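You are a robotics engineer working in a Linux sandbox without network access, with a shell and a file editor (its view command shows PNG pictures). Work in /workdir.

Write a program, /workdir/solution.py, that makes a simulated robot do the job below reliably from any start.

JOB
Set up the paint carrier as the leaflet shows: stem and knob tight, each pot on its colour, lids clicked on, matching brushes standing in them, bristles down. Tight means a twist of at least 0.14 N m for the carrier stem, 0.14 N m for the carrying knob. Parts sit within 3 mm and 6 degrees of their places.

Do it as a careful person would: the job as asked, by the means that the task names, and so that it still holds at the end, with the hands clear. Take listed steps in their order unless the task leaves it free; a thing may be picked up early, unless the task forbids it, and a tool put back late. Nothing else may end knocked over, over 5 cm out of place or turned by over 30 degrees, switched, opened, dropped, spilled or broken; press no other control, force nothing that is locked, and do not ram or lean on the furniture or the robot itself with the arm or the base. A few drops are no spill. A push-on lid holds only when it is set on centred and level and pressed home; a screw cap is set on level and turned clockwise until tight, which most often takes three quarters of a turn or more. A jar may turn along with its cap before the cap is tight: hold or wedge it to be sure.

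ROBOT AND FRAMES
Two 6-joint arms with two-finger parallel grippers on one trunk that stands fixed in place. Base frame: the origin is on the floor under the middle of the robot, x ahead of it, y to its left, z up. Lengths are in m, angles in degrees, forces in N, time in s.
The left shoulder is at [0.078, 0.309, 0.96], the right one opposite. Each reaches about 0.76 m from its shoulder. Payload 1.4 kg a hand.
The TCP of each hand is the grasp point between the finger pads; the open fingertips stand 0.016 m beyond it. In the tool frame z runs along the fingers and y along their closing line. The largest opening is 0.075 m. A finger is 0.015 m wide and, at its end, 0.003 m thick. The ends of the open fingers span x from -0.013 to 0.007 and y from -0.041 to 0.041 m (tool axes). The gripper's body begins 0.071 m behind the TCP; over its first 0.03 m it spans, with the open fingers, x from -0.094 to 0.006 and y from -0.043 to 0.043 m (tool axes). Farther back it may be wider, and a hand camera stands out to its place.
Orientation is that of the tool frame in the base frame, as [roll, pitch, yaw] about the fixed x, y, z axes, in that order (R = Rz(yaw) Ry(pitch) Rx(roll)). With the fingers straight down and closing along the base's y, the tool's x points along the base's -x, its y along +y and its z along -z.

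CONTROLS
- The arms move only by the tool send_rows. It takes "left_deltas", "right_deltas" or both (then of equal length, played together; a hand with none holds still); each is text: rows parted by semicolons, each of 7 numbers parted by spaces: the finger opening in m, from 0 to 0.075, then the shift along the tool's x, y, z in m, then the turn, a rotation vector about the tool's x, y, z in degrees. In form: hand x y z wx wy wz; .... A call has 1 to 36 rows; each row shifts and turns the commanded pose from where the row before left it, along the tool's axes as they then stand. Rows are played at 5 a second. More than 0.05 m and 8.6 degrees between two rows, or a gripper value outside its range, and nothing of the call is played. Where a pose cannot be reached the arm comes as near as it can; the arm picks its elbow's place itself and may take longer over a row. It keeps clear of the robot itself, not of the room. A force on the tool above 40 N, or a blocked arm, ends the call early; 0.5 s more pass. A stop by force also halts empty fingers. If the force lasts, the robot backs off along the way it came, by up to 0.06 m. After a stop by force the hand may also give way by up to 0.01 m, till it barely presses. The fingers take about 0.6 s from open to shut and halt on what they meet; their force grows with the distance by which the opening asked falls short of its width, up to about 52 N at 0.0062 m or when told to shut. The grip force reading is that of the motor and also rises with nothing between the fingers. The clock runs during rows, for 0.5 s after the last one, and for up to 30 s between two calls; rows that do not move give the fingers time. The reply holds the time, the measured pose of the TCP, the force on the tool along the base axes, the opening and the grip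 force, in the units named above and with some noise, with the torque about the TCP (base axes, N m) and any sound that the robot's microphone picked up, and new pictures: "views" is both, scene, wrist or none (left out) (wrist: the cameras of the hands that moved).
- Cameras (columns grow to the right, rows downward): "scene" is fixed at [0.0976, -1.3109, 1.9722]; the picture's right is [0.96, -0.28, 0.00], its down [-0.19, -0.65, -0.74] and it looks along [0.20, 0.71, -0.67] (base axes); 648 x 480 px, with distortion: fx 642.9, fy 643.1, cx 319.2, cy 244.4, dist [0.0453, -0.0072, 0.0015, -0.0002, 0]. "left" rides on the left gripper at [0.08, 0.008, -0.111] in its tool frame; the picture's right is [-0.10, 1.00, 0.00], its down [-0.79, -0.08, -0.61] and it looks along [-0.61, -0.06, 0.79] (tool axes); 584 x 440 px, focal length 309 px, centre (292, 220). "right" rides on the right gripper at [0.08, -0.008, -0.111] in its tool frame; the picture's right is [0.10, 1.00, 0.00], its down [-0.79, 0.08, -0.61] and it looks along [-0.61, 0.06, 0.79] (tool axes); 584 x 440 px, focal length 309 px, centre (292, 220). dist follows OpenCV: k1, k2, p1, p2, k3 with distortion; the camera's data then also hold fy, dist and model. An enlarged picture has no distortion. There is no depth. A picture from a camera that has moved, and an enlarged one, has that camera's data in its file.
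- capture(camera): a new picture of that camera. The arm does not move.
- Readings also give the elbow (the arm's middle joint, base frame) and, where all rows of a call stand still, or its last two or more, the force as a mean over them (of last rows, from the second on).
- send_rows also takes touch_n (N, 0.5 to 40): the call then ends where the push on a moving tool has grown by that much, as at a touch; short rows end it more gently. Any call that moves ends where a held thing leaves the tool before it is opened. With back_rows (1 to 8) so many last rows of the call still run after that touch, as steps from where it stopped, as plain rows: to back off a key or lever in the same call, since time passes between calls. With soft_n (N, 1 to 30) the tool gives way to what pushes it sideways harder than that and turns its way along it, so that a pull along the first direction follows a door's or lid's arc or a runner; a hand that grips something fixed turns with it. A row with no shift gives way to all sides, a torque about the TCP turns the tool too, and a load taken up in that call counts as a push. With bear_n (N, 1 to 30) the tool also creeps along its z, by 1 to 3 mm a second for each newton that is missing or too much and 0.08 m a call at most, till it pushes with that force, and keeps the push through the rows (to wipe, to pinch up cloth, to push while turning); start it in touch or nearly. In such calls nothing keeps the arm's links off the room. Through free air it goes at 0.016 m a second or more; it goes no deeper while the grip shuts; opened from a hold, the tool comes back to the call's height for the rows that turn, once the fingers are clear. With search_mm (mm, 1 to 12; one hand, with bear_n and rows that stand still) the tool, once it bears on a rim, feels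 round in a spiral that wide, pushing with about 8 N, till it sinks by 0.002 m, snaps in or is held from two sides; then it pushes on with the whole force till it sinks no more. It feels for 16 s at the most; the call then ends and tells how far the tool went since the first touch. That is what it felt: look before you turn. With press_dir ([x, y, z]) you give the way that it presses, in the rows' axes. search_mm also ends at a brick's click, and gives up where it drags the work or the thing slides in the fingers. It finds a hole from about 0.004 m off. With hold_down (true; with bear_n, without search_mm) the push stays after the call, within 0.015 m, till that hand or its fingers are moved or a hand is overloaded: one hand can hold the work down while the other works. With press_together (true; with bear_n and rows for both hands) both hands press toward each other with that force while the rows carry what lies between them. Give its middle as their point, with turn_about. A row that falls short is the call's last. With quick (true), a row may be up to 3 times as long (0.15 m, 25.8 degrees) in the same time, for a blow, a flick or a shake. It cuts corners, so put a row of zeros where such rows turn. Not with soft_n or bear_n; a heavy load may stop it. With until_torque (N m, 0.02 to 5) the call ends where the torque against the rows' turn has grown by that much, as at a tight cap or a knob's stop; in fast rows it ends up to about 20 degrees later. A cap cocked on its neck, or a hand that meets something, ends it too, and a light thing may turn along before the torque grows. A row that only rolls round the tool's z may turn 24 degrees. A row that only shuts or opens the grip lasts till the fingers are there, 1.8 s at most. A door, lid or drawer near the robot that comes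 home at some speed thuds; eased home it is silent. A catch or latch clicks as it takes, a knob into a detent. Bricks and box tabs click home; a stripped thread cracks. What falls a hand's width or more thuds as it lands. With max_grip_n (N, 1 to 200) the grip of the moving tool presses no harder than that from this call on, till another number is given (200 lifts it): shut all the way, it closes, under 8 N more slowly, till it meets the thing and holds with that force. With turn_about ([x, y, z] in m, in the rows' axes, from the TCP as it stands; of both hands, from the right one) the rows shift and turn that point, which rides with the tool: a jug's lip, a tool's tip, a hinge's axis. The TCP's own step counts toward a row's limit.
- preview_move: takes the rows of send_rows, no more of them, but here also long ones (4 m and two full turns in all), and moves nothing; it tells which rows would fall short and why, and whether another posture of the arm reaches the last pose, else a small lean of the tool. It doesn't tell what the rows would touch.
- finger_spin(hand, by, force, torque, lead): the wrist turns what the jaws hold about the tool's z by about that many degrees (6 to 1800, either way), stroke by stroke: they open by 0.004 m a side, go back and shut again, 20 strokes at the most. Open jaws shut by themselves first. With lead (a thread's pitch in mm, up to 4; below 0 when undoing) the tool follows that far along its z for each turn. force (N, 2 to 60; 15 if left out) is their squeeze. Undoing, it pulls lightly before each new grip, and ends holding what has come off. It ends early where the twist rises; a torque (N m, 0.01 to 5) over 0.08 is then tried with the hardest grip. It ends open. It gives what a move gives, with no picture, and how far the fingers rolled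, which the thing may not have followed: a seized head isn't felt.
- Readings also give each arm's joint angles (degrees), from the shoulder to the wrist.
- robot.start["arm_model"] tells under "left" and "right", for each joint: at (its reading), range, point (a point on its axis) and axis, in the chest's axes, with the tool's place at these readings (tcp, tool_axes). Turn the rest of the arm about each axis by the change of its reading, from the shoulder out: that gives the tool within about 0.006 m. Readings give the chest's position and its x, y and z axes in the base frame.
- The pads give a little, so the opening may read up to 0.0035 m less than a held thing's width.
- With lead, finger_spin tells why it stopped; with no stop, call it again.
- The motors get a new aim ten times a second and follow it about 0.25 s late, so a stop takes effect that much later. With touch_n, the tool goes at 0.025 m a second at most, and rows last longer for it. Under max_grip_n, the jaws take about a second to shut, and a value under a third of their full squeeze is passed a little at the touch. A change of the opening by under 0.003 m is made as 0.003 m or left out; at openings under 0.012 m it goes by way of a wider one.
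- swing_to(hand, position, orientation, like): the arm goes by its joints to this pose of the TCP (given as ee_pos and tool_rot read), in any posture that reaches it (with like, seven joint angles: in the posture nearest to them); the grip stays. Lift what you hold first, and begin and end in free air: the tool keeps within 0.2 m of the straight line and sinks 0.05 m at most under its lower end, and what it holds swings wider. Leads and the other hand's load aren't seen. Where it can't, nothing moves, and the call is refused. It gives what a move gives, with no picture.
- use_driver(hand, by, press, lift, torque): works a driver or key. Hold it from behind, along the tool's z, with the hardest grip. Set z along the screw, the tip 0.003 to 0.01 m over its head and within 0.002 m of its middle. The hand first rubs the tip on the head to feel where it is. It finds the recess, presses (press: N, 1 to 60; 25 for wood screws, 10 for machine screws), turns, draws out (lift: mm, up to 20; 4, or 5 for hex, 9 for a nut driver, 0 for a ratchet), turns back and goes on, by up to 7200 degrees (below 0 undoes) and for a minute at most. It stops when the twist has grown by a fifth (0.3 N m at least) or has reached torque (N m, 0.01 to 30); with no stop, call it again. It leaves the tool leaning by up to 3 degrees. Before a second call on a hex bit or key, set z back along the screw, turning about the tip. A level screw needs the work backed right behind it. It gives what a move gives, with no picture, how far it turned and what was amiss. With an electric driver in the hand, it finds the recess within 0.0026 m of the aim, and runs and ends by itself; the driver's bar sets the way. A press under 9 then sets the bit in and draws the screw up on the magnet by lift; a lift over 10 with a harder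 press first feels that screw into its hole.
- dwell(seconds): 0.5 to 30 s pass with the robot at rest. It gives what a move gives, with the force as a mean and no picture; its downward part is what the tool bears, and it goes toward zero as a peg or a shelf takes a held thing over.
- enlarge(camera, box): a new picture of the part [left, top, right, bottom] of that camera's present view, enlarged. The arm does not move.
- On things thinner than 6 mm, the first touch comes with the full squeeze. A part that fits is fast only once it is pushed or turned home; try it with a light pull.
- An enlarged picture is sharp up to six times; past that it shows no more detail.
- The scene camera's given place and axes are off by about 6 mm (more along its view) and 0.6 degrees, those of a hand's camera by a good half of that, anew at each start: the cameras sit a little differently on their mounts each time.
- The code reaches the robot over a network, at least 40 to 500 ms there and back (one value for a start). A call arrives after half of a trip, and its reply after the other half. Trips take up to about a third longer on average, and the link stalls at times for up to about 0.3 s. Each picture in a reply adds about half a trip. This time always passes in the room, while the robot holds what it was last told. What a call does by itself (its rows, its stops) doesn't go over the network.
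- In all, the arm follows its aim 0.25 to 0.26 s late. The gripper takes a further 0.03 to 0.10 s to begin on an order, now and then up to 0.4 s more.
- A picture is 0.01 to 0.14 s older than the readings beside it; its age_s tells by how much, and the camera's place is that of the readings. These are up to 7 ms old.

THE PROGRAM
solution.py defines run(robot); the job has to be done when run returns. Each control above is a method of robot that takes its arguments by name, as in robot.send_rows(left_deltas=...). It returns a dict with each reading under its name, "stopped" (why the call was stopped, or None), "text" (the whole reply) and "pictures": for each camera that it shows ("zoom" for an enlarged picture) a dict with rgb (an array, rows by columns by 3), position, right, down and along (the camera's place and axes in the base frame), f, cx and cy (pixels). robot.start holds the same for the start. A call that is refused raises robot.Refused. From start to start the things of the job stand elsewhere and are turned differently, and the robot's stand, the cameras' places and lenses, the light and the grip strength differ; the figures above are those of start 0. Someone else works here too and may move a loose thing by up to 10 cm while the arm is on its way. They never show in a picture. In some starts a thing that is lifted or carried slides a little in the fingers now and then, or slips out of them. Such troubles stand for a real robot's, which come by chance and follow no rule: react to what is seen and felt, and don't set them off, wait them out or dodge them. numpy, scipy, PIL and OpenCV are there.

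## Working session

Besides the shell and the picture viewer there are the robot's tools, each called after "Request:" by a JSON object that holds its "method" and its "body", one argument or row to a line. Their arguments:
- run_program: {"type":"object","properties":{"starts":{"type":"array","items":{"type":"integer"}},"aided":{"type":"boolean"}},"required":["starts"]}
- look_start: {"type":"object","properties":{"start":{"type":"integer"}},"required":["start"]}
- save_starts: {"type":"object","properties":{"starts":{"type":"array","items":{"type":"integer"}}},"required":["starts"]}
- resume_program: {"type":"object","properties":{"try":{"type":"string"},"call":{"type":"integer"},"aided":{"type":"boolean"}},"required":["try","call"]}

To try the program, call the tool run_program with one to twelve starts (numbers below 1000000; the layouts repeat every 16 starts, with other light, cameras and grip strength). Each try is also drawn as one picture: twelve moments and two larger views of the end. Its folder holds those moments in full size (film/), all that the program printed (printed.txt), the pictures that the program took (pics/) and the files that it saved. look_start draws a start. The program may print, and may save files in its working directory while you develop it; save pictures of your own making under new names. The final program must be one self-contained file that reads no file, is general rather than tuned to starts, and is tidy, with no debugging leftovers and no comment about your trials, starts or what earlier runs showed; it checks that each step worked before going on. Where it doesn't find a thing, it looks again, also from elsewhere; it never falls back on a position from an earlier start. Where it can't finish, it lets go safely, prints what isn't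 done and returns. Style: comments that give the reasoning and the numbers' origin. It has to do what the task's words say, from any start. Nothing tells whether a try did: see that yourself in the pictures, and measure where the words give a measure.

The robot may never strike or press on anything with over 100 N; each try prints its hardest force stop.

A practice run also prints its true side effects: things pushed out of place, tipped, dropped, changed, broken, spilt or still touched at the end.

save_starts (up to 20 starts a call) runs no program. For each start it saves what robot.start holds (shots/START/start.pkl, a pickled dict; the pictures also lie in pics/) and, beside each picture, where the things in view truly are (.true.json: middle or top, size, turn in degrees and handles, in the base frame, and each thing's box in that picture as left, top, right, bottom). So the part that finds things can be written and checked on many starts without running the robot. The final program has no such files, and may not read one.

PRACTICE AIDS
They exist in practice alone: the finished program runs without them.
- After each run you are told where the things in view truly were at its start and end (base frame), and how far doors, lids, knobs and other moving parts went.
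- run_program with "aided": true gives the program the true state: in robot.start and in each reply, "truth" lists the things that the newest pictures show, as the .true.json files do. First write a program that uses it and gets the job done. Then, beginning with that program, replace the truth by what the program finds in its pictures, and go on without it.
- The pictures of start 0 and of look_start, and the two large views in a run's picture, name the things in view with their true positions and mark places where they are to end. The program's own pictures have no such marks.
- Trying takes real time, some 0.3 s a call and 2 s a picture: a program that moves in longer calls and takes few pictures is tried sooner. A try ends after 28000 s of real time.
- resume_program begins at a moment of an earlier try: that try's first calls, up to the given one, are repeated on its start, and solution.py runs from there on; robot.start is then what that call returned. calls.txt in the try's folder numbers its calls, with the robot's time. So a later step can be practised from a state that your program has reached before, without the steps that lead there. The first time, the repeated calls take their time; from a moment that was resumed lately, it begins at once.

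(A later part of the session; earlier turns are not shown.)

```bash
cd /workdir; cat dev/src/0*.py dev/src/10_geometry.py dev/src/20_vision.py
```

```text
def trace(*a): pass
import collections
import itertools

import cv2
import numpy as np
from scipy.linalg import block_diag
from scipy.optimize import linear_sum_assignment
from scipy.spatial.distance import cdist
from scipy.spatial.transform import Rotation

MM = 0.001
DEG = np.pi / 180
UP = np.array([0.0, 0.0, 1.0])


# ======================================================================================
# Poses.  A pose is a 4 x 4 matrix, a twist is (rotation vector, shift).  Most helpers
# also take stacks of them.
# ======================================================================================

def shift(vector):
    vector = np.asarray(vector, float)
    pose = np.tile(np.eye(4), vector.shape[:-1] + (1, 1))
    pose[..., :3, 3] = vector
    return pose


def turn(axis, angle):
    """Rotation about the axis 'x', 'y' or 'z'."""
    angle = np.asarray(angle, float)
    i, j = {"x": (1, 2), "y": (2, 0), "z": (0, 1)}[axis]
    pose = np.tile(np.eye(4), angle.shape + (1, 1))
    pose[..., i, i] = pose[..., j, j] = np.cos(angle)
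    pose[..., j, i] = np.sin(angle)
    pose[..., i, j] = -np.sin(angle)
    return pose


inverse = np.linalg.inv


def place_of(pose):
    return pose[..., :3, 3]


def length(vector):
    return np.sqrt(np.sum(np.square(vector), axis=-1))


def unit(vector):
    return vector / np.maximum(length(vector), 1e-12)[..., None]


def wrap(angle):
    return (angle + np.pi) % (2 * np.pi) - np.pi


def heading(vector):
    return np.arctan2(vector[..., 1], vector[..., 0])


def apply(pose, points):
    """Points (n x 3) of the pose's own frame, in the outer frame."""
    return points @ np.swapaxes(pose[..., :3, :3], -1, -2) + pose[..., None, :3, 3]


def raised(pose, height):
    return shift(np.multiply.outer(height, UP)) @ pose


def nudge(pose, twist):
    """The pose turned about its own origin and shifted, both in the outer axes."""
    twist = np.asarray(twist, float)
    out = shift(place_of(pose) + twist[..., 3:])
    out[..., :3, :3] = Rotation.from_rotvec(twist[..., :3]).as_matrix() @ pose[..., :3, :3]
    return out


def difference(goal, pose):
    """The twist that nudges pose onto goal."""
    spin = Rotation.from_matrix(goal[..., :3, :3] @ np.swapaxes(pose[..., :3, :3], -1, -2))
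    return np.concatenate([spin.as_rotvec(), place_of(goal) - place_of(pose)], axis=-1)


def lever(offset):
    """Matrix that carries a twist over to a point at this offset on the same body."""
    out = np.eye(6)
    out[3:, :3] = np.cross(offset, np.eye(3))
    return out


def tilt_of(pose):
    return np.arccos(np.clip(pose[2, 2], -1, 1))


def aligned(pose, axis):
    """The pose turned the shortest way till its z lies along axis."""
    cross = np.cross(pose[:3, 2], axis)
    angle = np.arctan2(length(cross), pose[:3, 2] @ axis)
    return nudge(pose, np.r_[unit(cross) * angle, 0, 0, 0])


def tool_pose(position, yaw, lean):
    """Tool with a level closing line that faces yaw (camera behind) and leans forward."""
    return shift(position) @ turn("z", yaw) @ turn("y", np.pi - np.asarray(lean))


def circle(radius, height, count):
    angle = np.arange(count) * 2 * np.pi / count
    return np.c_[radius * np.cos(angle), radius * np.sin(angle), np.full(count, height)]


def corners(low, high):
    return np.array(list(itertools.product(*zip(low, high))), float)


# ======================================================================================
# The robot's build.  Link lengths and ranges are those of robot.start["arm_model"], put
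# in closed form; the hand's outline is measured in enlarged pictures of it.
# ======================================================================================

SIDES = {"left": 1, "right": -1}
SHOULDER_OUT, UPPER_ARM, WRIST_LINK = 0.020, 0.264, 0.074
FOREARM = np.array([-0.060, 0.0, 0.245])
WRIST_TO_TCP = np.array([0.044, 0.0, 0.1663])
# The elbow is straight at 14 degrees; nearer to that than 22 its angle is ill-conditioned.
JOINT_LOW = np.array([-148, -88, 22, -88, 2, -118]) * DEG
JOINT_HIGH = np.array([173, 118, 175, 88, 178, 118]) * DEG

# A finger from tip to root: tool z, tool x of its front edge, thickness.
FINGER = np.array([[16, -6, 3], [0, -19, 6], [-20, -35, 11], [-42, -56, 19], [-52, -75, 24],
                   [-58, -96, 24], [-70, -96, 24]]) * MM
FINGER_BACK = 0.007
WIDE_OPEN = 0.075


def shoulder(sign):
    return np.array([0.06, 0.3 * sign, 0.96])


def link_frames(sign, joints):
    """Frames after each of the six joints, and that of the tool."""
    q = np.moveaxis(joints, -1, 0)
    steps = [shift(shoulder(sign)) @ turn("z", -sign * q[0]),
             shift([SHOULDER_OUT, 0, 0]) @ turn("y", q[1]),
             shift([0, 0, UPPER_ARM]) @ turn("y", q[2]),
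             shift(FOREARM) @ turn("y", q[3]),
             shift([0, 0, WRIST_LINK]) @ turn("x", -sign * (q[4] - np.pi / 2)),
             turn("z", -sign * q[5]),
             shift(WRIST_TO_TCP)]
    return list(itertools.accumulate(steps, np.matmul))


def forward(sign, joints):
    return link_frames(sign, joints)[-1]


def joints_for(sign, pose):
    """Joint angles (elbow up) for a tool pose.  Out of reach, the elbow leaves its range."""
    wrist = place_of(pose) - pose[..., :3, :3] @ WRIST_TO_TCP - shoulder(sign)
    swing = heading(wrist)
    axes = turn("z", -swing) @ pose
    pitch = np.arctan2(axes[..., 0, 2], axes[..., 2, 2]) % (2 * np.pi)
    sideways = np.arcsin(np.clip(axes[..., 1, 2], -1, 1))
    roll = np.arctan2(axes[..., 1, 0], axes[..., 1, 1])
    out = length(wrist[..., :2]) - SHOULDER_OUT - WRIST_LINK * np.sin(pitch)
    high = wrist[..., 2] - WRIST_LINK * np.cos(pitch)
    fore = length(FOREARM)
    cosine = (out ** 2 + high ** 2 - UPPER_ARM ** 2 - fore ** 2) / (2 * UPPER_ARM * fore)
    bend = np.arccos(np.clip(cosine, -1, 1))
    upper = np.arctan2(out, high) - np.arctan2(fore * np.sin(bend), UPPER_ARM + fore * np.cos(bend))
    elbow = bend + np.arctan2(-FOREARM[0], FOREARM[2])
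    return np.stack([-sign * swing, upper, elbow, pitch - upper - elbow,
                     np.pi / 2 + sign * sideways, -sign * roll], axis=-1)


def joint_room(joints):
    """The least angle that any joint has left to its end."""
    return np.minimum(joints - JOINT_LOW, JOINT_HIGH - joints).min(axis=-1)


def joint_axes(sign, joints):
    """A point on each joint's axis, the axis, and the tool's pose."""
    frames = link_frames(sign, joints)
    columns = zip(frames, (2, 1, 1, 1, 0, 2), (-sign, 1, 1, 1, -sign, -sign))
    axes = np.array([frame[:3, column] * way for frame, column, way in columns])
    return place_of(np.array(frames[:6])), axes, frames[6]


def weight_torques(sign, joints):
    """Rough torques of the arm's own weight; only their pattern matters, for the sag."""
    at, axes, tool = joint_axes(sign, joints)
    torques = np.zeros(6)
    for centre, kilograms, carriers in (((at[1] + at[2]) / 2, 1.5, 2), ((at[2] + at[3]) / 2, 1.0, 3),
                                        (at[4], 0.5, 4), (at[4] + 0.06 * tool[:3, 2], 1.1, 5)):
        moments = np.cross(centre - at[:carriers], -9.81 * kilograms * UP)
        torques[:carriers] += np.sum(axes[:carriers] * moments, axis=1)
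    return torques


def finger_section(z):
    """Front edge and thickness of a finger at this tool z."""
    return [np.interp(-z, -FINGER[:, 0], FINGER[:, column]) for column in (1, 2)]


def hand_balls(sign, opening):
    """The hand as balls (x, y, z, radius) in the tool frame: fingers, body, camera."""
    balls = []
    for z in np.array([14.5, 8, 1, -7, -16, -26, -37, -49, -62]) * MM:
        front, thick = finger_section(z)
        count = 2 + int((FINGER_BACK - front - thick) / max(0.8 * thick, 0.008))
        for x in np.linspace(FINGER_BACK - 0.4 * thick, front + 0.5 * thick, count):
            balls += [(x, way * (opening + thick) / 2, z, thick / 2) for way in (1, -1)]
    balls += [(x, y, -0.079, 0.011) for x in np.linspace(-0.086, -0.002, 5)
              for y in np.linspace(-0.035, 0.035, 5)]
    balls += [(-0.044, 0, z, 0.032) for z in (-0.11, -0.135, -0.16, -0.185)]
    balls += [(x, 0.008 * sign, -0.122, 0.009) for x in (0.0, 0.02, 0.04, 0.06)]
    balls += [(-0.080, 0, -0.098, 0.018), (0.087, 0.009 * sign, -0.120, 0.018)]
    return np.array(balls)


def link_balls(sign, joints):
    """Centres and radii of balls round the upper arm, forearm and wrist motors."""
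    frames = link_frames(sign, joints)
    centres = [apply(frames[1], np.linspace([0, 0, 0.04], [0, 0, UPPER_ARM], 5)),
               apply(frames[2], np.linspace([FOREARM[0], 0, 0], FOREARM, 6)),
               apply(frames[3], np.array([[-0.045, 0, 0.04], [-0.045, 0, WRIST_LINK],
                                          [-0.075, 0, WRIST_LINK]]))]
    return np.concatenate(centres, axis=-2), np.full(14, 0.04)


def hand_blocks(opening):
    """Convex pieces of the hand (corner points, tool frame) that its own camera sees."""
    blocks = [corners([-0.094, -0.045, -0.087], [0.007, 0.045, -0.066])]
    for way, pair in itertools.product((1, -1), zip(FINGER, FINGER[1:])):
        blocks.append(np.vstack([corners([front, way * opening / 2, z],
                                         [FINGER_BACK, way * (opening / 2 + thick), z])
                                 for z, front, thick in pair]))
    return blocks


# ======================================================================================
# The kit.  Every part is a solid of revolution; its frame sits at the middle of its
# foot (a brush: at the tip of the bristles) with z along the axis.  Sizes are in mm and
# come from outlines fitted to enlarged pictures of the parts.
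# ======================================================================================

# Colour classes.  The paints are in the order of the wells, anticlockwise from above.
RED, YELLOW, GREEN, BLUE, PURPLE, ORANGE, WOOD, WHITE, TRAY, OTHER = range(10)
PAINTS = (RED, YELLOW, GREEN, BLUE, PURPLE)
PAINT_NAMES = dict(zip(PAINTS, ("red", "yellow", "green", "blue", "purple")))

# Convex bodies as rings (radius, height).
PROFILES = {
    "base": [(102.3, 0), (104, 1.7), (104, 27), (103, 28)],
    "stem": [(12.5, 0), (14, 1.5), (14, 83), (13, 84)],
    "knob": [(11, 0), (14.5, 0.9), (17.4, 3.5), (19.4, 7.5), (20, 12), (20, 20), (19.3, 24),
             (17.1, 27.5), (13.8, 29.9), (10, 30.6)],
    "pot": [(23.6, 0), (24, 0.4), (24, 52.8), (23.3, 54)],
    "lid": [(27.3, 0), (27.3, 15.2), (26.5, 16)],
    "brush": [(5.3, 33.5), (5.4, 100), (4.8, 132), (3.4, 135), (0.5, 136)],
    "bristles": [(3, 0), (4.5, 4), (5, 10), (4.8, 16)],
}
PROFILES = {kind: np.array(rings, float) * MM for kind, rings in PROFILES.items()}
BASE_TOP, WELL_FLOOR, WELL_CIRCLE = 0.028, 0.012, 0.068
WELL_MOUTH = (0.0247, 0.0270)
WELL_SPOT = (0.0169, 0.0122)
POT_MOUTH = (0.0225, 0.054)
LID_HOLE = (0.0063, 0.0105)
STUD = (0.004, 0.014)
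LID_SEAT, POT_FLOOR = 0.041, 0.004
TRAY_FLOOR, TRAY_RIM = 0.004, 0.010
REST_STATIONS, REST_SIZE = (0.038, 0.108), (0.008, 0.022, 0.040)


def well_centre(paint):
    angle = paint * 2 * np.pi / len(PAINTS)
    return WELL_CIRCLE * np.array([np.cos(angle), np.sin(angle), 0.0])


class Part:
    """One part of the kit and what is believed about it."""

    def __init__(self, kind, colour):
        self.kind, self.colour = kind, colour
        self.radius, self.height = PROFILES[kind].max(axis=0)
        self.well = colour if colour in PAINTS else None
        self.state = "lost"     # lost, loose, held or fitted
        self.pose = None        # loose: in the world; held: in the hand's camera; fitted: in the base
        self.misses = 0         # pictures in a row that should have shown it and did not
        self.fast = False       # screwed tight, clicked on, or in a seat that needs neither
        self.fallen = False     # once it has dropped, it may lie anyhow

    def __str__(self):
        return f"{PAINT_NAMES[self.colour]} {self.kind}" if self.colour in PAINTS else self.kind

    def seat(self, well=None):
        """Where the leaflet has this part, in the base's frame."""
        if self.kind in ("stem", "knob"):
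            return shift(UP * (BASE_TOP + (self.kind == "knob") * PROFILES["stem"][-1, 1]))
        height = WELL_FLOOR + {"pot": 0.0, "lid": LID_SEAT, "brush": POT_FLOOR}[self.kind]
        return shift(well_centre(self.well if well is None else well) + height * UP)

    def solids(self, pose):
        out = [Cylinder(pose, self.radius, self.height)]
        if self.kind in ("base", "stem"):
            out.append(Cylinder(pose @ shift(UP * self.height), *STUD))
        return out

    def middle(self, pose):
        return place_of(pose) + pose[..., :3, 2] * self.height / 2

    def skin(self, pose):
        """Points on the part's surface, about 0.012 m apart."""
        heights = np.linspace(0, self.height, 2 + int(self.height / 0.012))
        return apply(pose, np.vstack([circle(self.radius, z, 4 + int(self.radius / 0.0025)) for z in heights]))

    def balls(self, pose):
        points = self.skin(pose)
        return np.c_[points, np.zeros(len(points))]


class Cylinder:
    def __init__(self, pose, radius, height):
        self.into = inverse(pose @ shift(UP * height / 2))
        self.radius, self.half = radius, height / 2

    def distance(self, points):
        p = apply(self.into, points)
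        side, end = np.hypot(p[..., 0], p[..., 1]) - self.radius, np.abs(p[..., 2]) - self.half
        return np.hypot(np.maximum(side, 0), np.maximum(end, 0)) + np.minimum(np.maximum(side, end), 0)

    def hides(self, eye, points):
        """Which sight lines from the eye to the points pass through it (or within 1.5 mm)."""
        start = apply(self.into, eye[None])[0]
        way = apply(self.into, points) - start + 1e-9
        square = way[:, 0] ** 2 + way[:, 1] ** 2
        nearest = -(way[:, :2] @ start[:2]) / square
        chord = nearest ** 2 - (start[:2] @ start[:2] - (self.radius + 0.0015) ** 2) / square
        half_chord = np.sqrt(np.maximum(chord, 0))
        ends = (np.array([[-self.half], [self.half]]) - start[2]) / way[:, 2]
        enter = np.maximum(np.maximum(nearest - half_chord, ends.min(axis=0)), 0)
        leave = np.minimum(np.minimum(nearest + half_chord, ends.max(axis=0)), 0.997)
        return enter < leave


class Box:
    def __init__(self, pose, size):
        self.into, self.half = inverse(pose), np.asarray(size) / 2

    def distance(self, points):
        out = np.abs(apply(self.into, points)) - self.half
        return length(np.maximum(out, 0)) + np.minimum(out.max(axis=-1), 0)

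    def hides(self, eye, points):
        start = apply(self.into, eye[None])[0]
        way = apply(self.into, points) - start + 1e-9
        ends = np.array([(-self.half - start) / way, (self.half - start) / way])
        return np.maximum(ends.min(axis=0).max(axis=1), 0) < np.minimum(ends.max(axis=0).min(axis=1), 1)


class Balls:
    def __init__(self, centres, radii):
        self.centres, self.radii = centres, radii

    def distance(self, points):
        gaps = cdist(points.reshape(-1, 3), self.centres) - self.radii
        return gaps.min(axis=1).reshape(points.shape[:-1])

    def hides(self, eye, points):
        ways, centres = points - eye, self.centres - eye
        share = np.clip(ways @ centres.T / np.sum(ways ** 2, axis=1)[:, None], 0, 1)
        return np.any(length(share[..., None] * ways[:, None] - centres) < self.radii, axis=1)


# ======================================================================================
# Vision.  A part is measured by laying its predicted outline on the edges in a picture.
# ======================================================================================

def white_level(rgb):
    """The table's colour in a whole hand-camera picture.

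    The gripper's body fills the lower edge and is neutral grey, which takes out the
    camera's cast well enough to tell the bright neutral pixels from the pale blue trays."""
    body = np.median(rgb[385:430, 150:400].reshape(-1, 3), axis=0) + 1.0
    small = cv2.resize(rgb, None, fx=0.25, fy=0.25, interpolation=cv2.INTER_AREA).reshape(-1, 3)
    ratio = small / body
    neutral = (ratio.max(axis=1) > 1.6) & (np.ptp(ratio, axis=1) < 0.14 * ratio.max(axis=1))
    return np.median(small[neutral], axis=0) if neutral.mean() > 0.03 else 2.8 * body * [1.02, 1, 0.95]


def classify(rgb):
    """Colour class of each pixel of a balanced picture (the table at 0.7).  The limits lie
    in the gaps between the kit's clusters of hue and saturation."""
    hue, saturation, value = cv2.split(cv2.cvtColor(rgb, cv2.COLOR_RGB2HSV))
    label = np.full(hue.shape, OTHER, np.uint8)
    label[(saturation < 0.15) & (value > 0.33)] = WHITE
    for colour, low, high, least, darkest in (
            (TRAY, 185, 226, 0.15, 0.25), (WOOD, 18, 50, 0.17, 0.2), (RED, -20, 10, 0.35, 0.08),
            (ORANGE, 10, 23, 0.45, 0.2), (ORANGE, 10, 30, 0.63, 0.2), (YELLOW, 41, 65, 0.42, 0.2),
            (YELLOW, 33, 65, 0.65, 0.08), (GREEN, 95, 165, 0.3, 0.06), (BLUE, 216, 244, 0.46, 0.08),
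            (PURPLE, 250, 300, 0.3, 0.08)):
        label[((hue - low) % 360 < high - low) & (saturation > least) & (value > darkest)] = colour
    return label


class Picture:
    """A hand camera's picture, balanced and classified, with the hand masked out."""

    def __init__(self, shot, white, tool_in_camera, opening):
        self.f = shot["f"]
        self.centre = np.array([shot["cx"], shot["cy"]]) - 0.5
        self.rgb = cv2.GaussianBlur((shot["rgb"] * (0.7 / white)).astype(np.float32), (0, 0), 0.8)
        self.label = classify(self.rgb)
        blocks = [apply(tool_in_camera, block) for block in hand_blocks(opening)]
        self.above_palm, self.free = self.outside(blocks[:1]), self.outside(blocks)

    def outside(self, blocks):
        """Mask of the pixels that miss these convex blocks, by 1.5 mm at the fingertips."""
        mask = np.ones(self.label.shape, np.uint8)
        for block in blocks:
            cv2.fillConvexPoly(mask, cv2.convexHull(self.project(block).astype(np.int32)), 0)
        rim = 2 * int(round(self.f / 100)) + 1
        return cv2.erode(mask, np.ones((rim, rim), np.uint8), borderValue=0)

    def project(self, points):
        """Pixels of points given in the camera's frame."""
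        return self.centre + self.f * points[..., :2] / np.maximum(points[..., 2:], 0.005)

    def rays(self, pixels):
        slopes = (np.asarray(pixels, float) - self.centre) / self.f
        return np.concatenate([slopes, np.ones(slopes.shape[:-1] + (1,))], axis=-1)

    @staticmethod
    def at(image, pixels):
        columns = np.clip(np.rint(pixels[..., 0]), 0, image.shape[1] - 1).astype(int)
        return image[np.clip(np.rint(pixels[..., 1]), 0, image.shape[0] - 1).astype(int), columns]


class Outline:
    """The contours of a rigid group of parts, as points that a picture can be asked about.

    members: (part, its pose in the group's frame).  in_the_way: solids in the camera's frame.
    The camera looks in between the fingers, so these hide nothing of a part that they hold."""

    def __init__(self, members, in_the_way, held=False):
        self.members, self.in_the_way, self.held = members, in_the_way, held

    @staticmethod
    def silhouette(rings, pose, colour, spacing):
        """Points on the silhouette of a convex body, spacing (an angle) apart."""
        cloud = apply(pose, np.vstack([circle(radius, height, 72) for radius, height in rings]))
        facing = aligned(np.eye(4), unit(cloud.mean(axis=0)))[:3, :3]
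        seen = cloud @ facing
        flat = seen[:, :2] / np.maximum(seen[:, 2:], 0.005)
        hull = cv2.convexHull((1000 * flat).astype(np.float32), returnPoints=False)[:, 0]
        loop = cloud[np.r_[hull, hull[0]]]
        along = np.r_[0, np.cumsum(length(np.diff(unit(loop), axis=0)))]
        stations = np.linspace(0, along[-1], int(np.clip(along[-1] / spacing, 16, 200)), endpoint=False)
        points, ahead = (np.column_stack([np.interp(s, along, column) for column in loop.T])
                         for s in (stations, stations + 1e-4))
        outward = np.cross(ahead - points, points)
        outward *= np.sign(outward @ -cloud.mean(axis=0))[:, None]
        return points, outward, np.full(len(points), colour)

    @staticmethod
    def rim(size, pose, colour, colour_inside, spacing, mouth=None):
        """Points on a circular edge that faces the camera, as far as they show through mouth."""
        eye = place_of(inverse(pose))
        count = int(np.clip(2 * np.pi * size[0] / length(eye) / spacing, 10, 90))
        points = circle(*size, count)
        shown = np.full(count, eye[2] - size[1] > 0.15 * length(eye))
        if mouth is not None:
            passing = points + (eye - points) * (mouth[1] - size[1]) / (eye[2] - size[1])
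            shown &= length(passing[:, :2]) < mouth[0] - 0.002
        tangents = np.cross(UP, points[shown]) @ pose[:3, :3].T
        points = apply(pose, points[shown])
        outward = np.cross(points, tangents) * (1 if colour_inside else -1)
        return points, outward, np.full(len(points), colour)

    def curves(self, part, pose, spacing):
        yield self.silhouette(PROFILES[part.kind], pose, part.colour, spacing)
        if part.kind == "base":
            filled = {other.well for other, _ in self.members}
            for paint in set(PAINTS) - filled:
                well = pose @ shift(well_centre(paint))
                yield self.rim(WELL_MOUTH, well, WOOD, False, spacing)
                yield self.rim(WELL_SPOT, well, paint, True, spacing, WELL_MOUTH)
        elif part.kind == "pot":
            yield self.rim(POT_MOUTH, pose, part.colour, True, spacing)
        elif part.kind == "lid":
            yield self.rim(LID_HOLE, pose, WHITE, False, spacing, (0.018, part.height))
        elif part.kind == "brush":
            yield self.silhouette(PROFILES["bristles"], pose, WOOD, spacing)

    def points(self, picture, pose):
        """Visible contour points (camera frame), their normals in the picture, the colour on
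        their inner side, and the share of the contour that is visible."""
        placed = [(part, pose @ local) for part, local in self.members]
        solids = [(part, solid) for part, at in placed for solid in part.solids(at)]
        shown = picture.above_palm if self.held else picture.free
        found, total = [], 0
        for part, at in placed:
            points, outward, colour = map(np.concatenate, zip(*self.curves(part, at, 4.0 / picture.f)))
            total += len(points)
            keep = np.flatnonzero((points[:, 2] > 0.02) & (picture.at(shown, picture.project(points)) > 0))
            for solid in self.in_the_way + [solid for owner, solid in solids if owner is not part]:
                keep = keep[~solid.hides(np.zeros(3), points[keep])]
            found.append((points[keep], outward[keep], colour[keep]))
        points, outward, colour = map(np.concatenate, zip(*found))
        return points, unit(outward[:, :2]), colour, len(points) / total

    def slide(self, picture, pose, spread):
        """Rough fit: slides the outline over the picture to where the colours agree best.
        spread is the covariance of the pose.  Gives the agreement (0 to 1) and the new pose."""
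        points, normal, colour, _ = self.points(picture, pose)
        if len(points) < 8:
            return 0.0, pose
        every = 1 + len(points) // 160
        points, normal, colour = points[::every], normal[::every], colour[::every]
        moves = pixel_motion(picture, np.tile(points.mean(axis=0), (2, 1)), np.eye(2), pose)
        doubt = moves @ spread @ moves.T + 0.5 * np.eye(2)
        reach = np.clip(3 * np.sqrt(np.diag(doubt)), 3, 110)
        step = max(1.0, reach.max() / 18)
        axes = [step * np.arange(-(r // step), r // step + 1) for r in reach]
        offsets = np.stack(np.meshgrid(*axes), axis=-1).reshape(-1, 2)
        pixels = picture.project(points) + offsets[:, None]
        inner, outer = (picture.at(picture.label, pixels + way * (1.5 + step / 2) * normal) == colour
                        for way in (-1, 1))
        agreement = np.mean(inner * np.where(outer, 0.3, 1.0), axis=1)
        best = np.argmax(agreement - 0.003 * np.sum(offsets @ inverse(doubt) * offsets, axis=1))
        return agreement[best], nudge(pose, spread @ moves.T @ np.linalg.solve(doubt, offsets[best]))

    def fit(self, pictures, guess, spread):
        """The match of the outline to the edges of all pictures, or None."""
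        _, pose = self.slide(pictures[0], guess, spread)
        if length(place_of(pose) - place_of(guess)) > 0.004:
            _, pose = self.slide(pictures[0], pose, spread / 9)
        return self.refine(pictures, pose, guess, spread, (6.0, 4.0, 2.5, 2.0))

    def refine(self, pictures, pose, guess, spread, reaches):
        """Fine fit in rounds, each of which seeks the edges within so many pixels."""
        stiffness = inverse(spread)
        for reach in reaches:
            rows, gaps, scale, total = [], [], [], 0
            for picture in pictures:
                points, normal, colour, _ = self.points(picture, pose)
                if len(points):
                    zoom = np.sqrt(picture.f / pictures[0].f)
                    gap, valid = self.edges(picture, picture.project(points), normal, colour, reach, zoom)
                    rows.append(pixel_motion(picture, points, normal, pose)[valid])
                    gaps.append(gap[valid])
                    scale.append(np.full(valid.sum(), zoom * reach / 3.5))
                    total += len(points)
            if sum(map(len, gaps)) < 8:
                return None
            rows, gaps, scale = map(np.concatenate, (rows, gaps, scale))
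            twist, pull = np.zeros(6), stiffness @ difference(guess, pose)
            for softness in (3, 1.5, 1, 1):
                # Cauchy weights; an edge point is good to about 0.6 px, neighbours not independent.
                weight = 1 / (1 + ((gaps - rows @ twist) / (softness * scale)) ** 2) / 0.6 ** 2
                information = (rows.T * weight) @ rows
                twist = np.linalg.solve(information + stiffness, (rows.T * weight) @ gaps + pull)
            pose, left = nudge(pose, twist), gaps - rows @ twist
        return Match(pose, information, (rows.T * weight) @ left, np.sum(np.abs(left) < 2 * scale) / total)

    def edges(self, picture, pixels, normal, colour, reach, zoom):
        """Distance along each normal to the nearest clear edge with the right colour inside.
        An enlarged picture is probed in steps that are zoom times as long."""
        offsets = 0.5 * np.arange(-int(2 * reach) - 6, int(2 * reach) + 7)
        probes = (pixels[:, None] + zoom * normal[:, None] * offsets[:, None]).astype(np.float32)
        rgb = cv2.remap(picture.rgb, probes[..., 0], probes[..., 1], cv2.INTER_CUBIC,
                        borderMode=cv2.BORDER_REPLICATE)
        contrast = length(np.gradient(rgb, 0.5, axis=1))
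        label = picture.at(picture.label, probes)
        # A held part mirrors the dark hand.
        own = (label == colour[:, None]) | self.held & (label == OTHER)
        before, here, after = contrast[:, 5:-7], contrast[:, 6:-6], contrast[:, 7:-5]
        score = np.sqrt(np.minimum(here, 0.15)) * np.exp(-0.5 * (offsets[6:-6] / reach) ** 2)
        score *= (here >= before) & (here > after) & (here > 0.015 * zoom) & (own[:, :-12] | own[:, 2:-10])
        score *= np.where(label[:, 11:-1] == colour[:, None], 0.45, 1.0)
        index = np.arange(len(pixels)), score.argmax(axis=1)
        bend = np.minimum(before[index] - 2 * here[index] + after[index], -1e-9)
        gap = offsets[6 + index[1]] + 0.25 * np.clip((before[index] - after[index]) / bend, -1, 1)
        return zoom * gap, score[index] > 0


class Match:
    """A fitted pose (camera frame), what the edges alone say about a twist of it (information
    and gradient), and the share of the outline that lies on an edge."""

    def __init__(self, pose, information, gradient, support):
        self.pose, self.information, self.gradient, self.support = pose, information, gradient, support

    def shared_errors(self, part, focal):
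        """Covariance of the errors that all edge points have in common.  Sheen (0.1 mm) and blur
        (0.2 px) change the seeming size, and so the depth; the round knob hardly shows its tilt."""
        sight = part.middle(self.pose)
        depth = sight * (0.002 + (0.1 * MM + 0.2 * length(sight) / focal) / max(part.radius, 0.025))
        tilt = {"base": 0.2, "knob": 4.0}.get(part.kind, 0.7) * DEG
        to_foot = lever(place_of(self.pose) - sight)
        return to_foot @ block_diag(np.eye(3) * tilt ** 2,
                                    np.eye(3) * (0.0012 * length(sight)) ** 2 + np.outer(depth, depth)) @ to_foot.T


def pixel_motion(picture, points, directions, pose):
    """How far each point's pixel moves along its direction for a twist of the pose."""
    slope = np.c_[directions, -np.sum(directions * points[:, :2], axis=1) / points[:, 2]]
    slope *= picture.f / points[:, 2:]
    return np.c_[np.cross(points - place_of(pose), slope), slope]
```

```bash
cd /workdir; cat dev/src/30_world.py dev/src/35_ground.py
```

```text
# ======================================================================================
# What is where.  The arms' readings are off by millimetres and degrees, so one Kalman
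# filter holds both the errors of the two arms and the places of the parts, and every
# picture refines both.  Its frame is the base frame, lifted so that the table is z = 0.
# ======================================================================================

USUAL_TABLE_HEIGHT = 0.74       # first guess only: the filter measures the height
SIGHT = 0.5                     # farther off, a brush is under 7 pixels wide

# The unknowns of one arm: joint zeros, sag (per N m, joints 2 to 5), scale of the gear
# play, twist of the arm's foot, twist of the camera on its mount, and a leftover twist
# of the tool that is drawn anew for each picture.  Means and spreads come from fitting
# this model to views of the carrier base, widened to cover the errors in the data sheet.
ZERO, SAG, PLAY, FOOT, MOUNT, LEFTOVER = (slice(a, b) for a, b in
                                          ((0, 6), (6, 10), (10, 11), (11, 17), (17, 23), (23, 29)))
ARM_MEAN = np.r_[np.zeros(6), np.array([0.04, -0.03, 0.28, 0.1]) * DEG, 1.0, np.zeros(18)]
ARM_SPREAD = np.r_[np.array([0.4, 0.4, 0.4, 2.5, 2.5, 2.5, 0.03, 0.05, 0.15, 0.4]) * DEG, 0.25,
                   [0.6 * DEG] * 3, [9 * MM] * 3, [0.25 * DEG] * 3, [2.2 * MM] * 3,
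                   [0.15 * DEG] * 3, [0.7 * MM] * 3]
PLAY_BY_TRAVEL = np.array([0.12, 0.04, 0.0, 0.01, 0.055, 0.04]) * DEG
PLAY_BY_WEIGHT = np.array([0.0, 0.0, 0.0, 0.15, 0.12, 0.0]) * DEG


def level_spread(xy, z=0.0, yaw=0.0, tilt=0.0):
    """Covariance of a twist from standard deviations."""
    return np.diag(np.square([tilt, tilt, yaw, xy, xy, z]))


def into_axes(pose, spread):
    """A twist's covariance, from outer axes into those of the pose."""
    both = block_diag(pose[:3, :3], pose[:3, :3])
    return both.T @ spread @ both


class World:
    def __init__(self):
        self.base, self.stem, self.knob = Part("base", WOOD), Part("stem", WOOD), Part("knob", ORANGE)
        self.pots = [Part("pot", paint) for paint in PAINTS]
        self.lids = [Part("lid", WHITE) for _ in PAINTS]
        self.brushes = [Part("brush", paint) for paint in PAINTS]
        self.parts = [self.base, self.stem, self.knob] + self.pots + self.lids + self.brushes
        self.sought, self.surveyed, self.inspected = [self.base], False, False
        self.arms, self.ground = [], Ground()
        # The bar that carries the two arms; the leaflet and the brush rests join it once seen.
        self.fixtures = [Box(shift([0.0, 0.0, 0.105]), [0.32, 0.92, 0.07])]
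        size = len(ARM_MEAN)
        self.slot = {side: slice(i * size, (i + 1) * size) for i, side in enumerate(SIDES)}
        self.slot.update({part: slice(2 * size + 6 * i, 2 * size + 6 * i + 6)
                          for i, part in enumerate(self.parts)})
        self.errors = {side: ARM_MEAN.copy() for side in SIDES}
        self.spread = np.diag(np.r_[ARM_SPREAD, ARM_SPREAD, np.zeros(6 * len(self.parts))] ** 2)
        heights = [FOOT.stop - 1, size + FOOT.stop - 1]
        self.spread[np.ix_(heights, heights)] += 0.02 ** 2

    # ---- the parts -------------------------------------------------------------------

    def fitted(self):
        return [part for part in self.parts if part.state == "fitted"]

    def members(self, part):
        """What moves as one with this part.  The brushes stand loosely, so they do not."""
        riders = [rider for rider in self.fitted() if part is self.base and rider.kind != "brush"]
        return [(part, np.eye(4))] + [(rider, rider.pose) for rider in riders]

    def pose_of(self, part):
        return self.base.pose @ part.pose if part.state == "fitted" else part.pose

    def seat_of(self, part):
        return self.base.pose @ part.seat()

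    def solids(self, without=(), frame=np.eye(4)):
        """All parts that are not in a hand.  A lost part counts where it was last seen."""
        return [solid for part in self.parts
                if part.pose is not None and part.state != "held" and part not in without
                for solid in part.solids(inverse(frame) @ self.pose_of(part))]

    def loosen(self, part, xy, yaw):
        """Note that a part may have been pushed about."""
        self.spread[self.slot[part], self.slot[part]] += level_spread(xy, yaw=yaw)

    def put(self, part, pose, spread):
        """Start afresh on a loose part."""
        slot = self.slot[part]
        self.spread[slot, :] = self.spread[:, slot] = 0.0
        self.spread[slot, slot] = spread
        part.state, part.pose, part.misses = "loose", pose, 0

    def lose(self, arm):
        """Note that the arm's load has dropped out of the fingers."""
        part, pose = arm.holding, arm.load_pose()
        part.state, part.fallen, arm.holding = "lost", True, None
        part.pose = raised(pose, -part.skin(pose)[:, 2].min())

    # ---- the filter ------------------------------------------------------------------

    def begin_picture(self, arm):
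        """Forget the last picture's leftover twist, and let the arm's model drift a little,
        as it fits only locally."""
        slot = self.slot[arm.side]
        fresh = slice(slot.start + LEFTOVER.start, slot.stop)
        self.spread[fresh, :] = self.spread[:, fresh] = 0.0
        self.errors[arm.side][LEFTOVER] = 0.0
        drift = np.zeros(len(ARM_MEAN))
        drift[FOOT], drift[LEFTOVER] = [0.01 * DEG] * 3 + [0.08 * MM] * 3, ARM_SPREAD[LEFTOVER]
        self.spread[slot, slot] += np.diag(drift ** 2)

    def sensitivity(self, arm, part):
        """How the part's pose in the camera changes with each unknown of the filter."""
        errors, step = self.errors[arm.side], 1e-5
        camera = arm.camera()
        moves = difference(arm.camera(errors + step * np.eye(len(errors))), camera).T / step
        out = np.zeros((6, len(self.spread)))
        out[:, self.slot[arm.side]] = -lever(place_of(part.pose) - place_of(camera)) @ moves
        out[:, self.slot[part]] = np.eye(6)
        return block_diag(camera[:3, :3], camera[:3, :3]).T @ out

    def absorb(self, arm, part, match):
        """Kalman update with a fitted outline."""
        strength, directions = np.linalg.eigh(match.information)
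        root = np.sqrt(np.maximum(strength, 1.0))
        rows = root[:, None] * directions.T
        surprise = (directions.T @ match.gradient / root
                    - rows @ difference(inverse(arm.camera()) @ part.pose, match.pose))
        noise = rows @ match.shared_errors(part, arm.focal) @ rows.T + np.eye(6)
        return self.update(rows @ self.sensitivity(arm, part), surprise, noise)

    def ground_part(self, part):
        """Kalman update with the fact that a loose part rests on the table or on a tray."""
        lowest = part.skin(part.pose)[:, 2].min()
        floor = min(self.ground.height(part.middle(part.pose)), TRAY_FLOOR)
        link = np.eye(len(self.spread))[[self.slot[part].stop - 1]]
        if abs(floor - lowest) < 0.7 * TRAY_FLOOR:
            self.update(link, np.array([floor - lowest]), np.array([[(0.3 * MM) ** 2]]))

    def update(self, link, surprise, noise):
        """False, and no change, if the measurement is too surprising."""
        expected = inverse(link @ self.spread @ link.T + noise)
        if surprise @ expected @ surprise > 12 + 3 * len(surprise):
            return False
        gain = self.spread @ link.T @ expected
        change = gain @ surprise
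        self.spread -= gain @ link @ self.spread
        self.spread = (self.spread + self.spread.T) / 2
        for side in SIDES:
            self.errors[side] += change[self.slot[side]]
        for part in self.parts:
            if part.state == "loose":
                part.pose = nudge(part.pose, change[self.slot[part]])
        return True

    # ---- pictures --------------------------------------------------------------------

    def outline(self, arm, members):
        """The outline of these parts, with all that may stand between them and this camera."""
        camera, own = arm.camera(), [part for part, _ in members]
        in_the_way = self.solids(own, camera) + [other.body(camera) for other in self.arms if other is not arm]
        if arm.holding is not None:
            in_the_way += arm.holding.solids(arm.holding.pose)
        return Outline(members, in_the_way)

    def observe(self, arm, pictures):
        """Take in the pictures from one camera pose.  Gives the parts that they confirm."""
        self.begin_picture(arm)
        eye = place_of(arm.camera())
        loose = sorted((part for part in self.parts if part.state == "loose"),
                       key=lambda part: length(place_of(part.pose) - eye) - part.radius)
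        seen = [part for part in loose if self.track(arm, pictures, part)]
        seen += [arm.holding] if arm.holding is not None and self.check_load(arm, pictures) else []
        return seen + [part for part in self.sought if part not in seen
                       and (part.state == "lost" or part.state == "loose" and part.misses)
                       and self.discover(arm, pictures[0], part)]

    def check_load(self, arm, pictures):
        """Measure how the held part lies in the fingers.  Between two flat pads it can slide
        along them and swivel about the closing line, and hardly move otherwise.  It counts as
        having slid only if its outline fits clearly better elsewhere."""
        part, tool = arm.holding, inverse(arm.mount())
        outline = Outline([(part, np.eye(4))], self.solids(frame=arm.camera()), held=True)

        def spread_for(slide):
            spread = np.diag(np.square([0.7 * DEG, slide * DEG / MM, 0.7 * DEG, slide, min(slide, 1.5 * MM), slide]))
            to_foot = lever(place_of(part.pose) - place_of(tool))
            return to_foot @ into_axes(arm.mount(), spread) @ to_foot.T

        spread = spread_for(arm.load_doubt)
        match = outline.refine(pictures, part.pose, part.pose, spread, (2 + 2 * arm.load_doubt / MM, 2.5, 2.0))
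        to_beat = match.support + 0.1 if match else 0.0
        for swivel in (0, 10, -10, 20, -20, 30, -30) if to_beat < 0.9 else ():
            rival = outline.fit(pictures, tool @ turn("y", swivel * DEG) @ arm.mount() @ part.pose, spread_for(5 * MM))
            if rival and rival.support > to_beat:
                match, spread, to_beat = rival, spread_for(8 * MM), rival.support + 0.03
        if match is None or match.support < 0.5:
            return False
        gain = spread @ inverse(spread + match.shared_errors(part, arm.focal))
        change = gain @ difference(match.pose, part.pose)
        trace("load", "%.2f" % match.support, *((change / np.repeat([DEG, MM], 3),) if length(change[3:]) > MM else ()))
        part.pose, arm.load_doubt = nudge(part.pose, change), 0.3 * MM
        return True

    def track(self, arm, pictures, part):
        """Measure a loose part where it is expected; count a miss if it is not there."""
        camera = arm.camera()
        guess = inverse(camera) @ part.pose
        outline = self.outline(arm, self.members(part))
        points, _, _, shown = outline.points(pictures[0], guess)
        least_points, least_share = (60, 0.15) if part is self.base else (16, 0.45)
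        if len(points) < least_points or shown < least_share or length(place_of(guess)) - part.radius > SIGHT:
            return False
        link = self.sensitivity(arm, part)
        spread = 2 * link @ self.spread @ link.T + level_spread(1.5 * MM, 1.5 * MM, 1.5 * DEG, 1.5 * DEG)
        match = outline.fit(pictures, guess, spread)
        if match and match.support > 0.55:
            for _ in range(2):
                if self.absorb(arm, part, match):
                    part.misses = 0
                    return True
                self.loosen(part, 0.01, 10 * DEG)
        part.misses += 1
        return False

    def discover(self, arm, picture, part):
        """Search the whole picture for a part."""
        camera = arm.camera()
        outline = self.outline(arm, self.members(part))
        blind = np.sqrt(np.diag(self.spread)[self.slot[arm.side]][FOOT][-1])
        spread = into_axes(camera, level_spread(0.004 + 0.15 * part.radius, 0.002 + blind, 6 * DEG,
                                                1.5 * DEG + 2 * blind))
        slid = sorted((outline.slide(picture, inverse(camera) @ pose, spread)
                       for pose in self.guesses(camera, picture, part)), key=lambda item: -item[0])
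        matches = [outline.fit([picture], pose, spread) for agreement, pose in slid[:3] if agreement > 0.25]
        matches = [match for match in matches if match and self.convincing(outline, picture, part, match)
                   and self.vacant(part, camera @ match.pose)]
        if not matches:
            return False
        match = max(matches, key=lambda match: match.support)
        before = part.state, part.pose, part.misses, self.spread.copy()
        self.put(part, resting(part, camera @ match.pose),
                 level_spread(0.03, 0.0 if part is self.base else 0.003, 20 * DEG))
        if self.absorb(arm, part, match):
            return True
        part.state, part.pose, part.misses, self.spread = before
        return False

    @staticmethod
    def convincing(outline, picture, part, match):
        points, _, colour, shown = outline.points(picture, match.pose)
        if part.kind == "base":
            return match.support > 0.65 and shown > 0.3 and len(set(colour) & set(PAINTS)) >= 2
        return match.support > 0.72 and shown > 0.65 and len(points) >= 16

    def others(self, part):
        """The solids that a sighting of this part must not be explained by."""
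        return self.fixtures + self.solids([other for other in self.parts if other.state == "lost"]
                                           + [member for member, _ in self.members(part)])

    def vacant(self, part, pose):
        middle = part.middle(pose)[None]
        return all(solid.distance(middle)[0] > min(part.radius, part.height / 2) / 2 for solid in self.others(part))

    def guesses(self, camera, picture, part):
        """Resting poses that could explain the patches of the part's colour."""
        known = self.others(part)
        eye = place_of(camera)
        for pixels in patches(picture, part):
            rays = picture.rays(pixels) @ camera[:3, :3].T
            if rays[:, 2].max() > -0.1:
                continue
            middle = {"base": BASE_TOP, "brush": 0.014}.get(part.kind, part.height / 2 + 0.003)
            points = eye + rays * ((middle - eye[2]) / rays[:, 2:])
            centre = np.median(points, axis=0)
            area = len(pixels) * (apply(inverse(camera), centre[None])[0, 2] / picture.f) ** 2
            if not (0.3 < area / (2 * part.radius * max(part.height, part.radius)) < 5
                    and centre[0] > 0.1 and length(centre - eye) - part.radius < SIGHT):
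                continue
            if part is not self.base and any(solid.hides(eye, centre[None])[0] for solid in known):
                continue
            if part is self.base:
                yield from shift(centre - middle * UP) @ turn("z", np.arange(0, 360, 12) * DEG)
            elif part.kind == "brush":
                along = heading(np.linalg.svd(points - centre, full_matrices=False)[2][0])
                for yaw in (along, along + np.pi):
                    yield shift(centre) @ turn("z", yaw) @ turn("y", np.pi / 2) @ shift(-0.085 * UP)
            else:
                yield shift(centre - part.height / 2 * UP)


def patches(picture, part):
    """Pixels of each connected patch that could be this part."""
    mask = ((picture.label == part.colour) & (picture.free > 0)).astype(np.uint8)
    mask = cv2.morphologyEx(mask, cv2.MORPH_OPEN, np.ones((3, 3), np.uint8))
    count, index, stats, _ = cv2.connectedComponentsWithStats(mask, connectivity=4)
    for i in range(1, count):
        if stats[i, cv2.CC_STAT_AREA] > 80:
            yield np.argwhere(index == i)[:, ::-1]


def resting(part, pose):
    """The nearest pose in which the part rests on the table or on a tray."""
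    if part.kind == "brush":
        pose = aligned(pose, unit(pose[:3, 2] * [1, 1, 0]))
        pose[2, 3] = 0.016
    else:
        pose = aligned(pose, UP)
        pose[2, 3] = 0.0 if part.kind == "base" else 0.003
    return pose


class Ground:
    """A map of the table top in 5 mm cells: bare table, tray floors and tray rims."""

    CELL, CORNER, SHAPE = 0.005, np.array([0.05, -0.85]), (180, 340)

    def __init__(self):
        index = np.indices(self.SHAPE).reshape(2, -1).T
        self.points = np.c_[self.CORNER + self.CELL * index, np.full(len(index), TRAY_FLOOR)]
        self.votes = np.zeros(len(index))               # for tray, less those against
        self.heights = np.full(self.SHAPE, TRAY_RIM)    # unmapped ground may be a rim
        self.even = np.zeros(self.SHAPE)                # radius of level ground round each cell

    def cell(self, points):
        index = np.rint((points[..., :2] - self.CORNER) / self.CELL).astype(int)
        return tuple(np.moveaxis(np.clip(index, 0, np.array(self.SHAPE) - 1), -1, 0))

    def height(self, points):
        return self.heights[self.cell(points)]

    def add(self, picture, camera, solids):
        """Count the colour of each cell that the picture shows from nearby."""
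        seen = apply(inverse(camera), self.points)
        pixels = picture.project(seen)
        keep = np.flatnonzero((seen[:, 2] > 0.05) & (length(seen) < 0.55) & (picture.at(picture.free, pixels) > 0))
        for solid in solids:
            keep = keep[~solid.hides(place_of(camera), self.points[keep])]
        label = picture.at(picture.label, pixels[keep])
        self.votes[keep] += 1.0 * (label == TRAY) - 1.0 * (label == WHITE)

    def finish(self, footprints):
        """Draw the map.  footprints are points on the parts' feet: a tray is a patch of its
        colour that reaches to some, and since the table is convex, all between is on it."""
        under = self.cell(footprints)
        mask = cv2.morphologyEx((self.votes > 0).reshape(self.SHAPE).astype(np.uint8), cv2.MORPH_OPEN,
                                np.ones((5, 5), np.uint8))
        count, patch = cv2.connectedComponents(cv2.dilate(mask, np.ones((5, 5), np.uint8)))
        support = [np.transpose(under)[:, ::-1]]
        self.heights[:] = 0.0
        for number in set(patch[under]) - {0}:
            cells = np.argwhere((patch == number) & (mask > 0))[:, ::-1]
            if len(cells) * self.CELL ** 2 > 0.02:
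                support.append(np.rint(cv2.boxPoints(cv2.minAreaRect(cells))).astype(np.int32))
                cv2.fillConvexPoly(self.heights, support[-1], TRAY_FLOOR)
                cv2.polylines(self.heights, support[-1:], True, TRAY_RIM, 3)
        level = np.zeros(self.SHAPE, np.uint8)
        cv2.fillConvexPoly(level, cv2.convexHull(np.vstack(support).astype(np.int32)), 1)
        level[self.heights == TRAY_RIM] = 0
        self.even = self.CELL * cv2.distanceTransform(level, cv2.DIST_L2, 5)


def printed_points(views):
    """Points of the room, by crossing the sight lines of features that two views share."""
    sift, sights = cv2.SIFT_create(contrastThreshold=0.02), []
    for picture, camera in views:
        grey = np.clip(255 * picture.rgb.mean(axis=2), 0, 255).astype(np.uint8)
        features, looks = sift.detectAndCompute(grey, picture.free)
        if len(features) > 1:
            rays = unit(picture.rays([feature.pt for feature in features])) @ camera[:3, :3].T
            sights.append((place_of(camera), rays, looks))
    points = []
    for (eye, rays, looks), (other_eye, other_rays, other_looks) in itertools.combinations(sights, 2):
        for best, second in cv2.BFMatcher().knnMatch(looks, other_looks, k=2):
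            ray, other_ray = rays[best.queryIdx], other_rays[best.trainIdx]
            if best.distance < 0.75 * second.distance and ray @ other_ray < np.cos(6 * DEG):
                far, other_far = np.linalg.lstsq(np.c_[ray, -other_ray], other_eye - eye, rcond=None)[0]
                if min(far, other_far) > 0.18 and length(eye + far * ray - other_eye - other_far * other_ray) < 0.004:
                    points.append(eye + far * ray)
    return np.reshape(points, (-1, 3))


def sheet_through(points):
    """The leaflet as a box round the steep plane that holds most of the points, or None."""
    if len(points) < 20:
        return None
    trios = points[np.random.default_rng(0).integers(len(points), size=(400, 3))]
    normals = unit(np.cross(trios[:, 1] - trios[:, 0], trios[:, 2] - trios[:, 0]))
    near = np.abs(np.sum((points - trios[:, :1]) * normals[:, None], axis=2)) < 0.008
    points = points[near[np.argmax(near.sum(axis=1) * (length(normals[:, :2]) > 0.5))]]
    points = points[np.sum(length(points[:, None] - points) < 0.04, axis=1) > 4]
    if len(points) < 15:
        return None
    normal = np.linalg.svd(points - points.mean(axis=0), full_matrices=False)[2][2]
    level = unit(np.cross(UP, normal))
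    pose = np.eye(4)
    pose[:3, :3] = np.c_[level, np.cross(normal, level), normal]
    own = points @ pose[:3, :3]
    # The print stops up to 0.025 m short of the sheet's edge.
    return Box(pose @ shift((own.min(axis=0) + own.max(axis=0)) / 2), np.ptp(own, axis=0) + [0.05, 0.05, 0])
```

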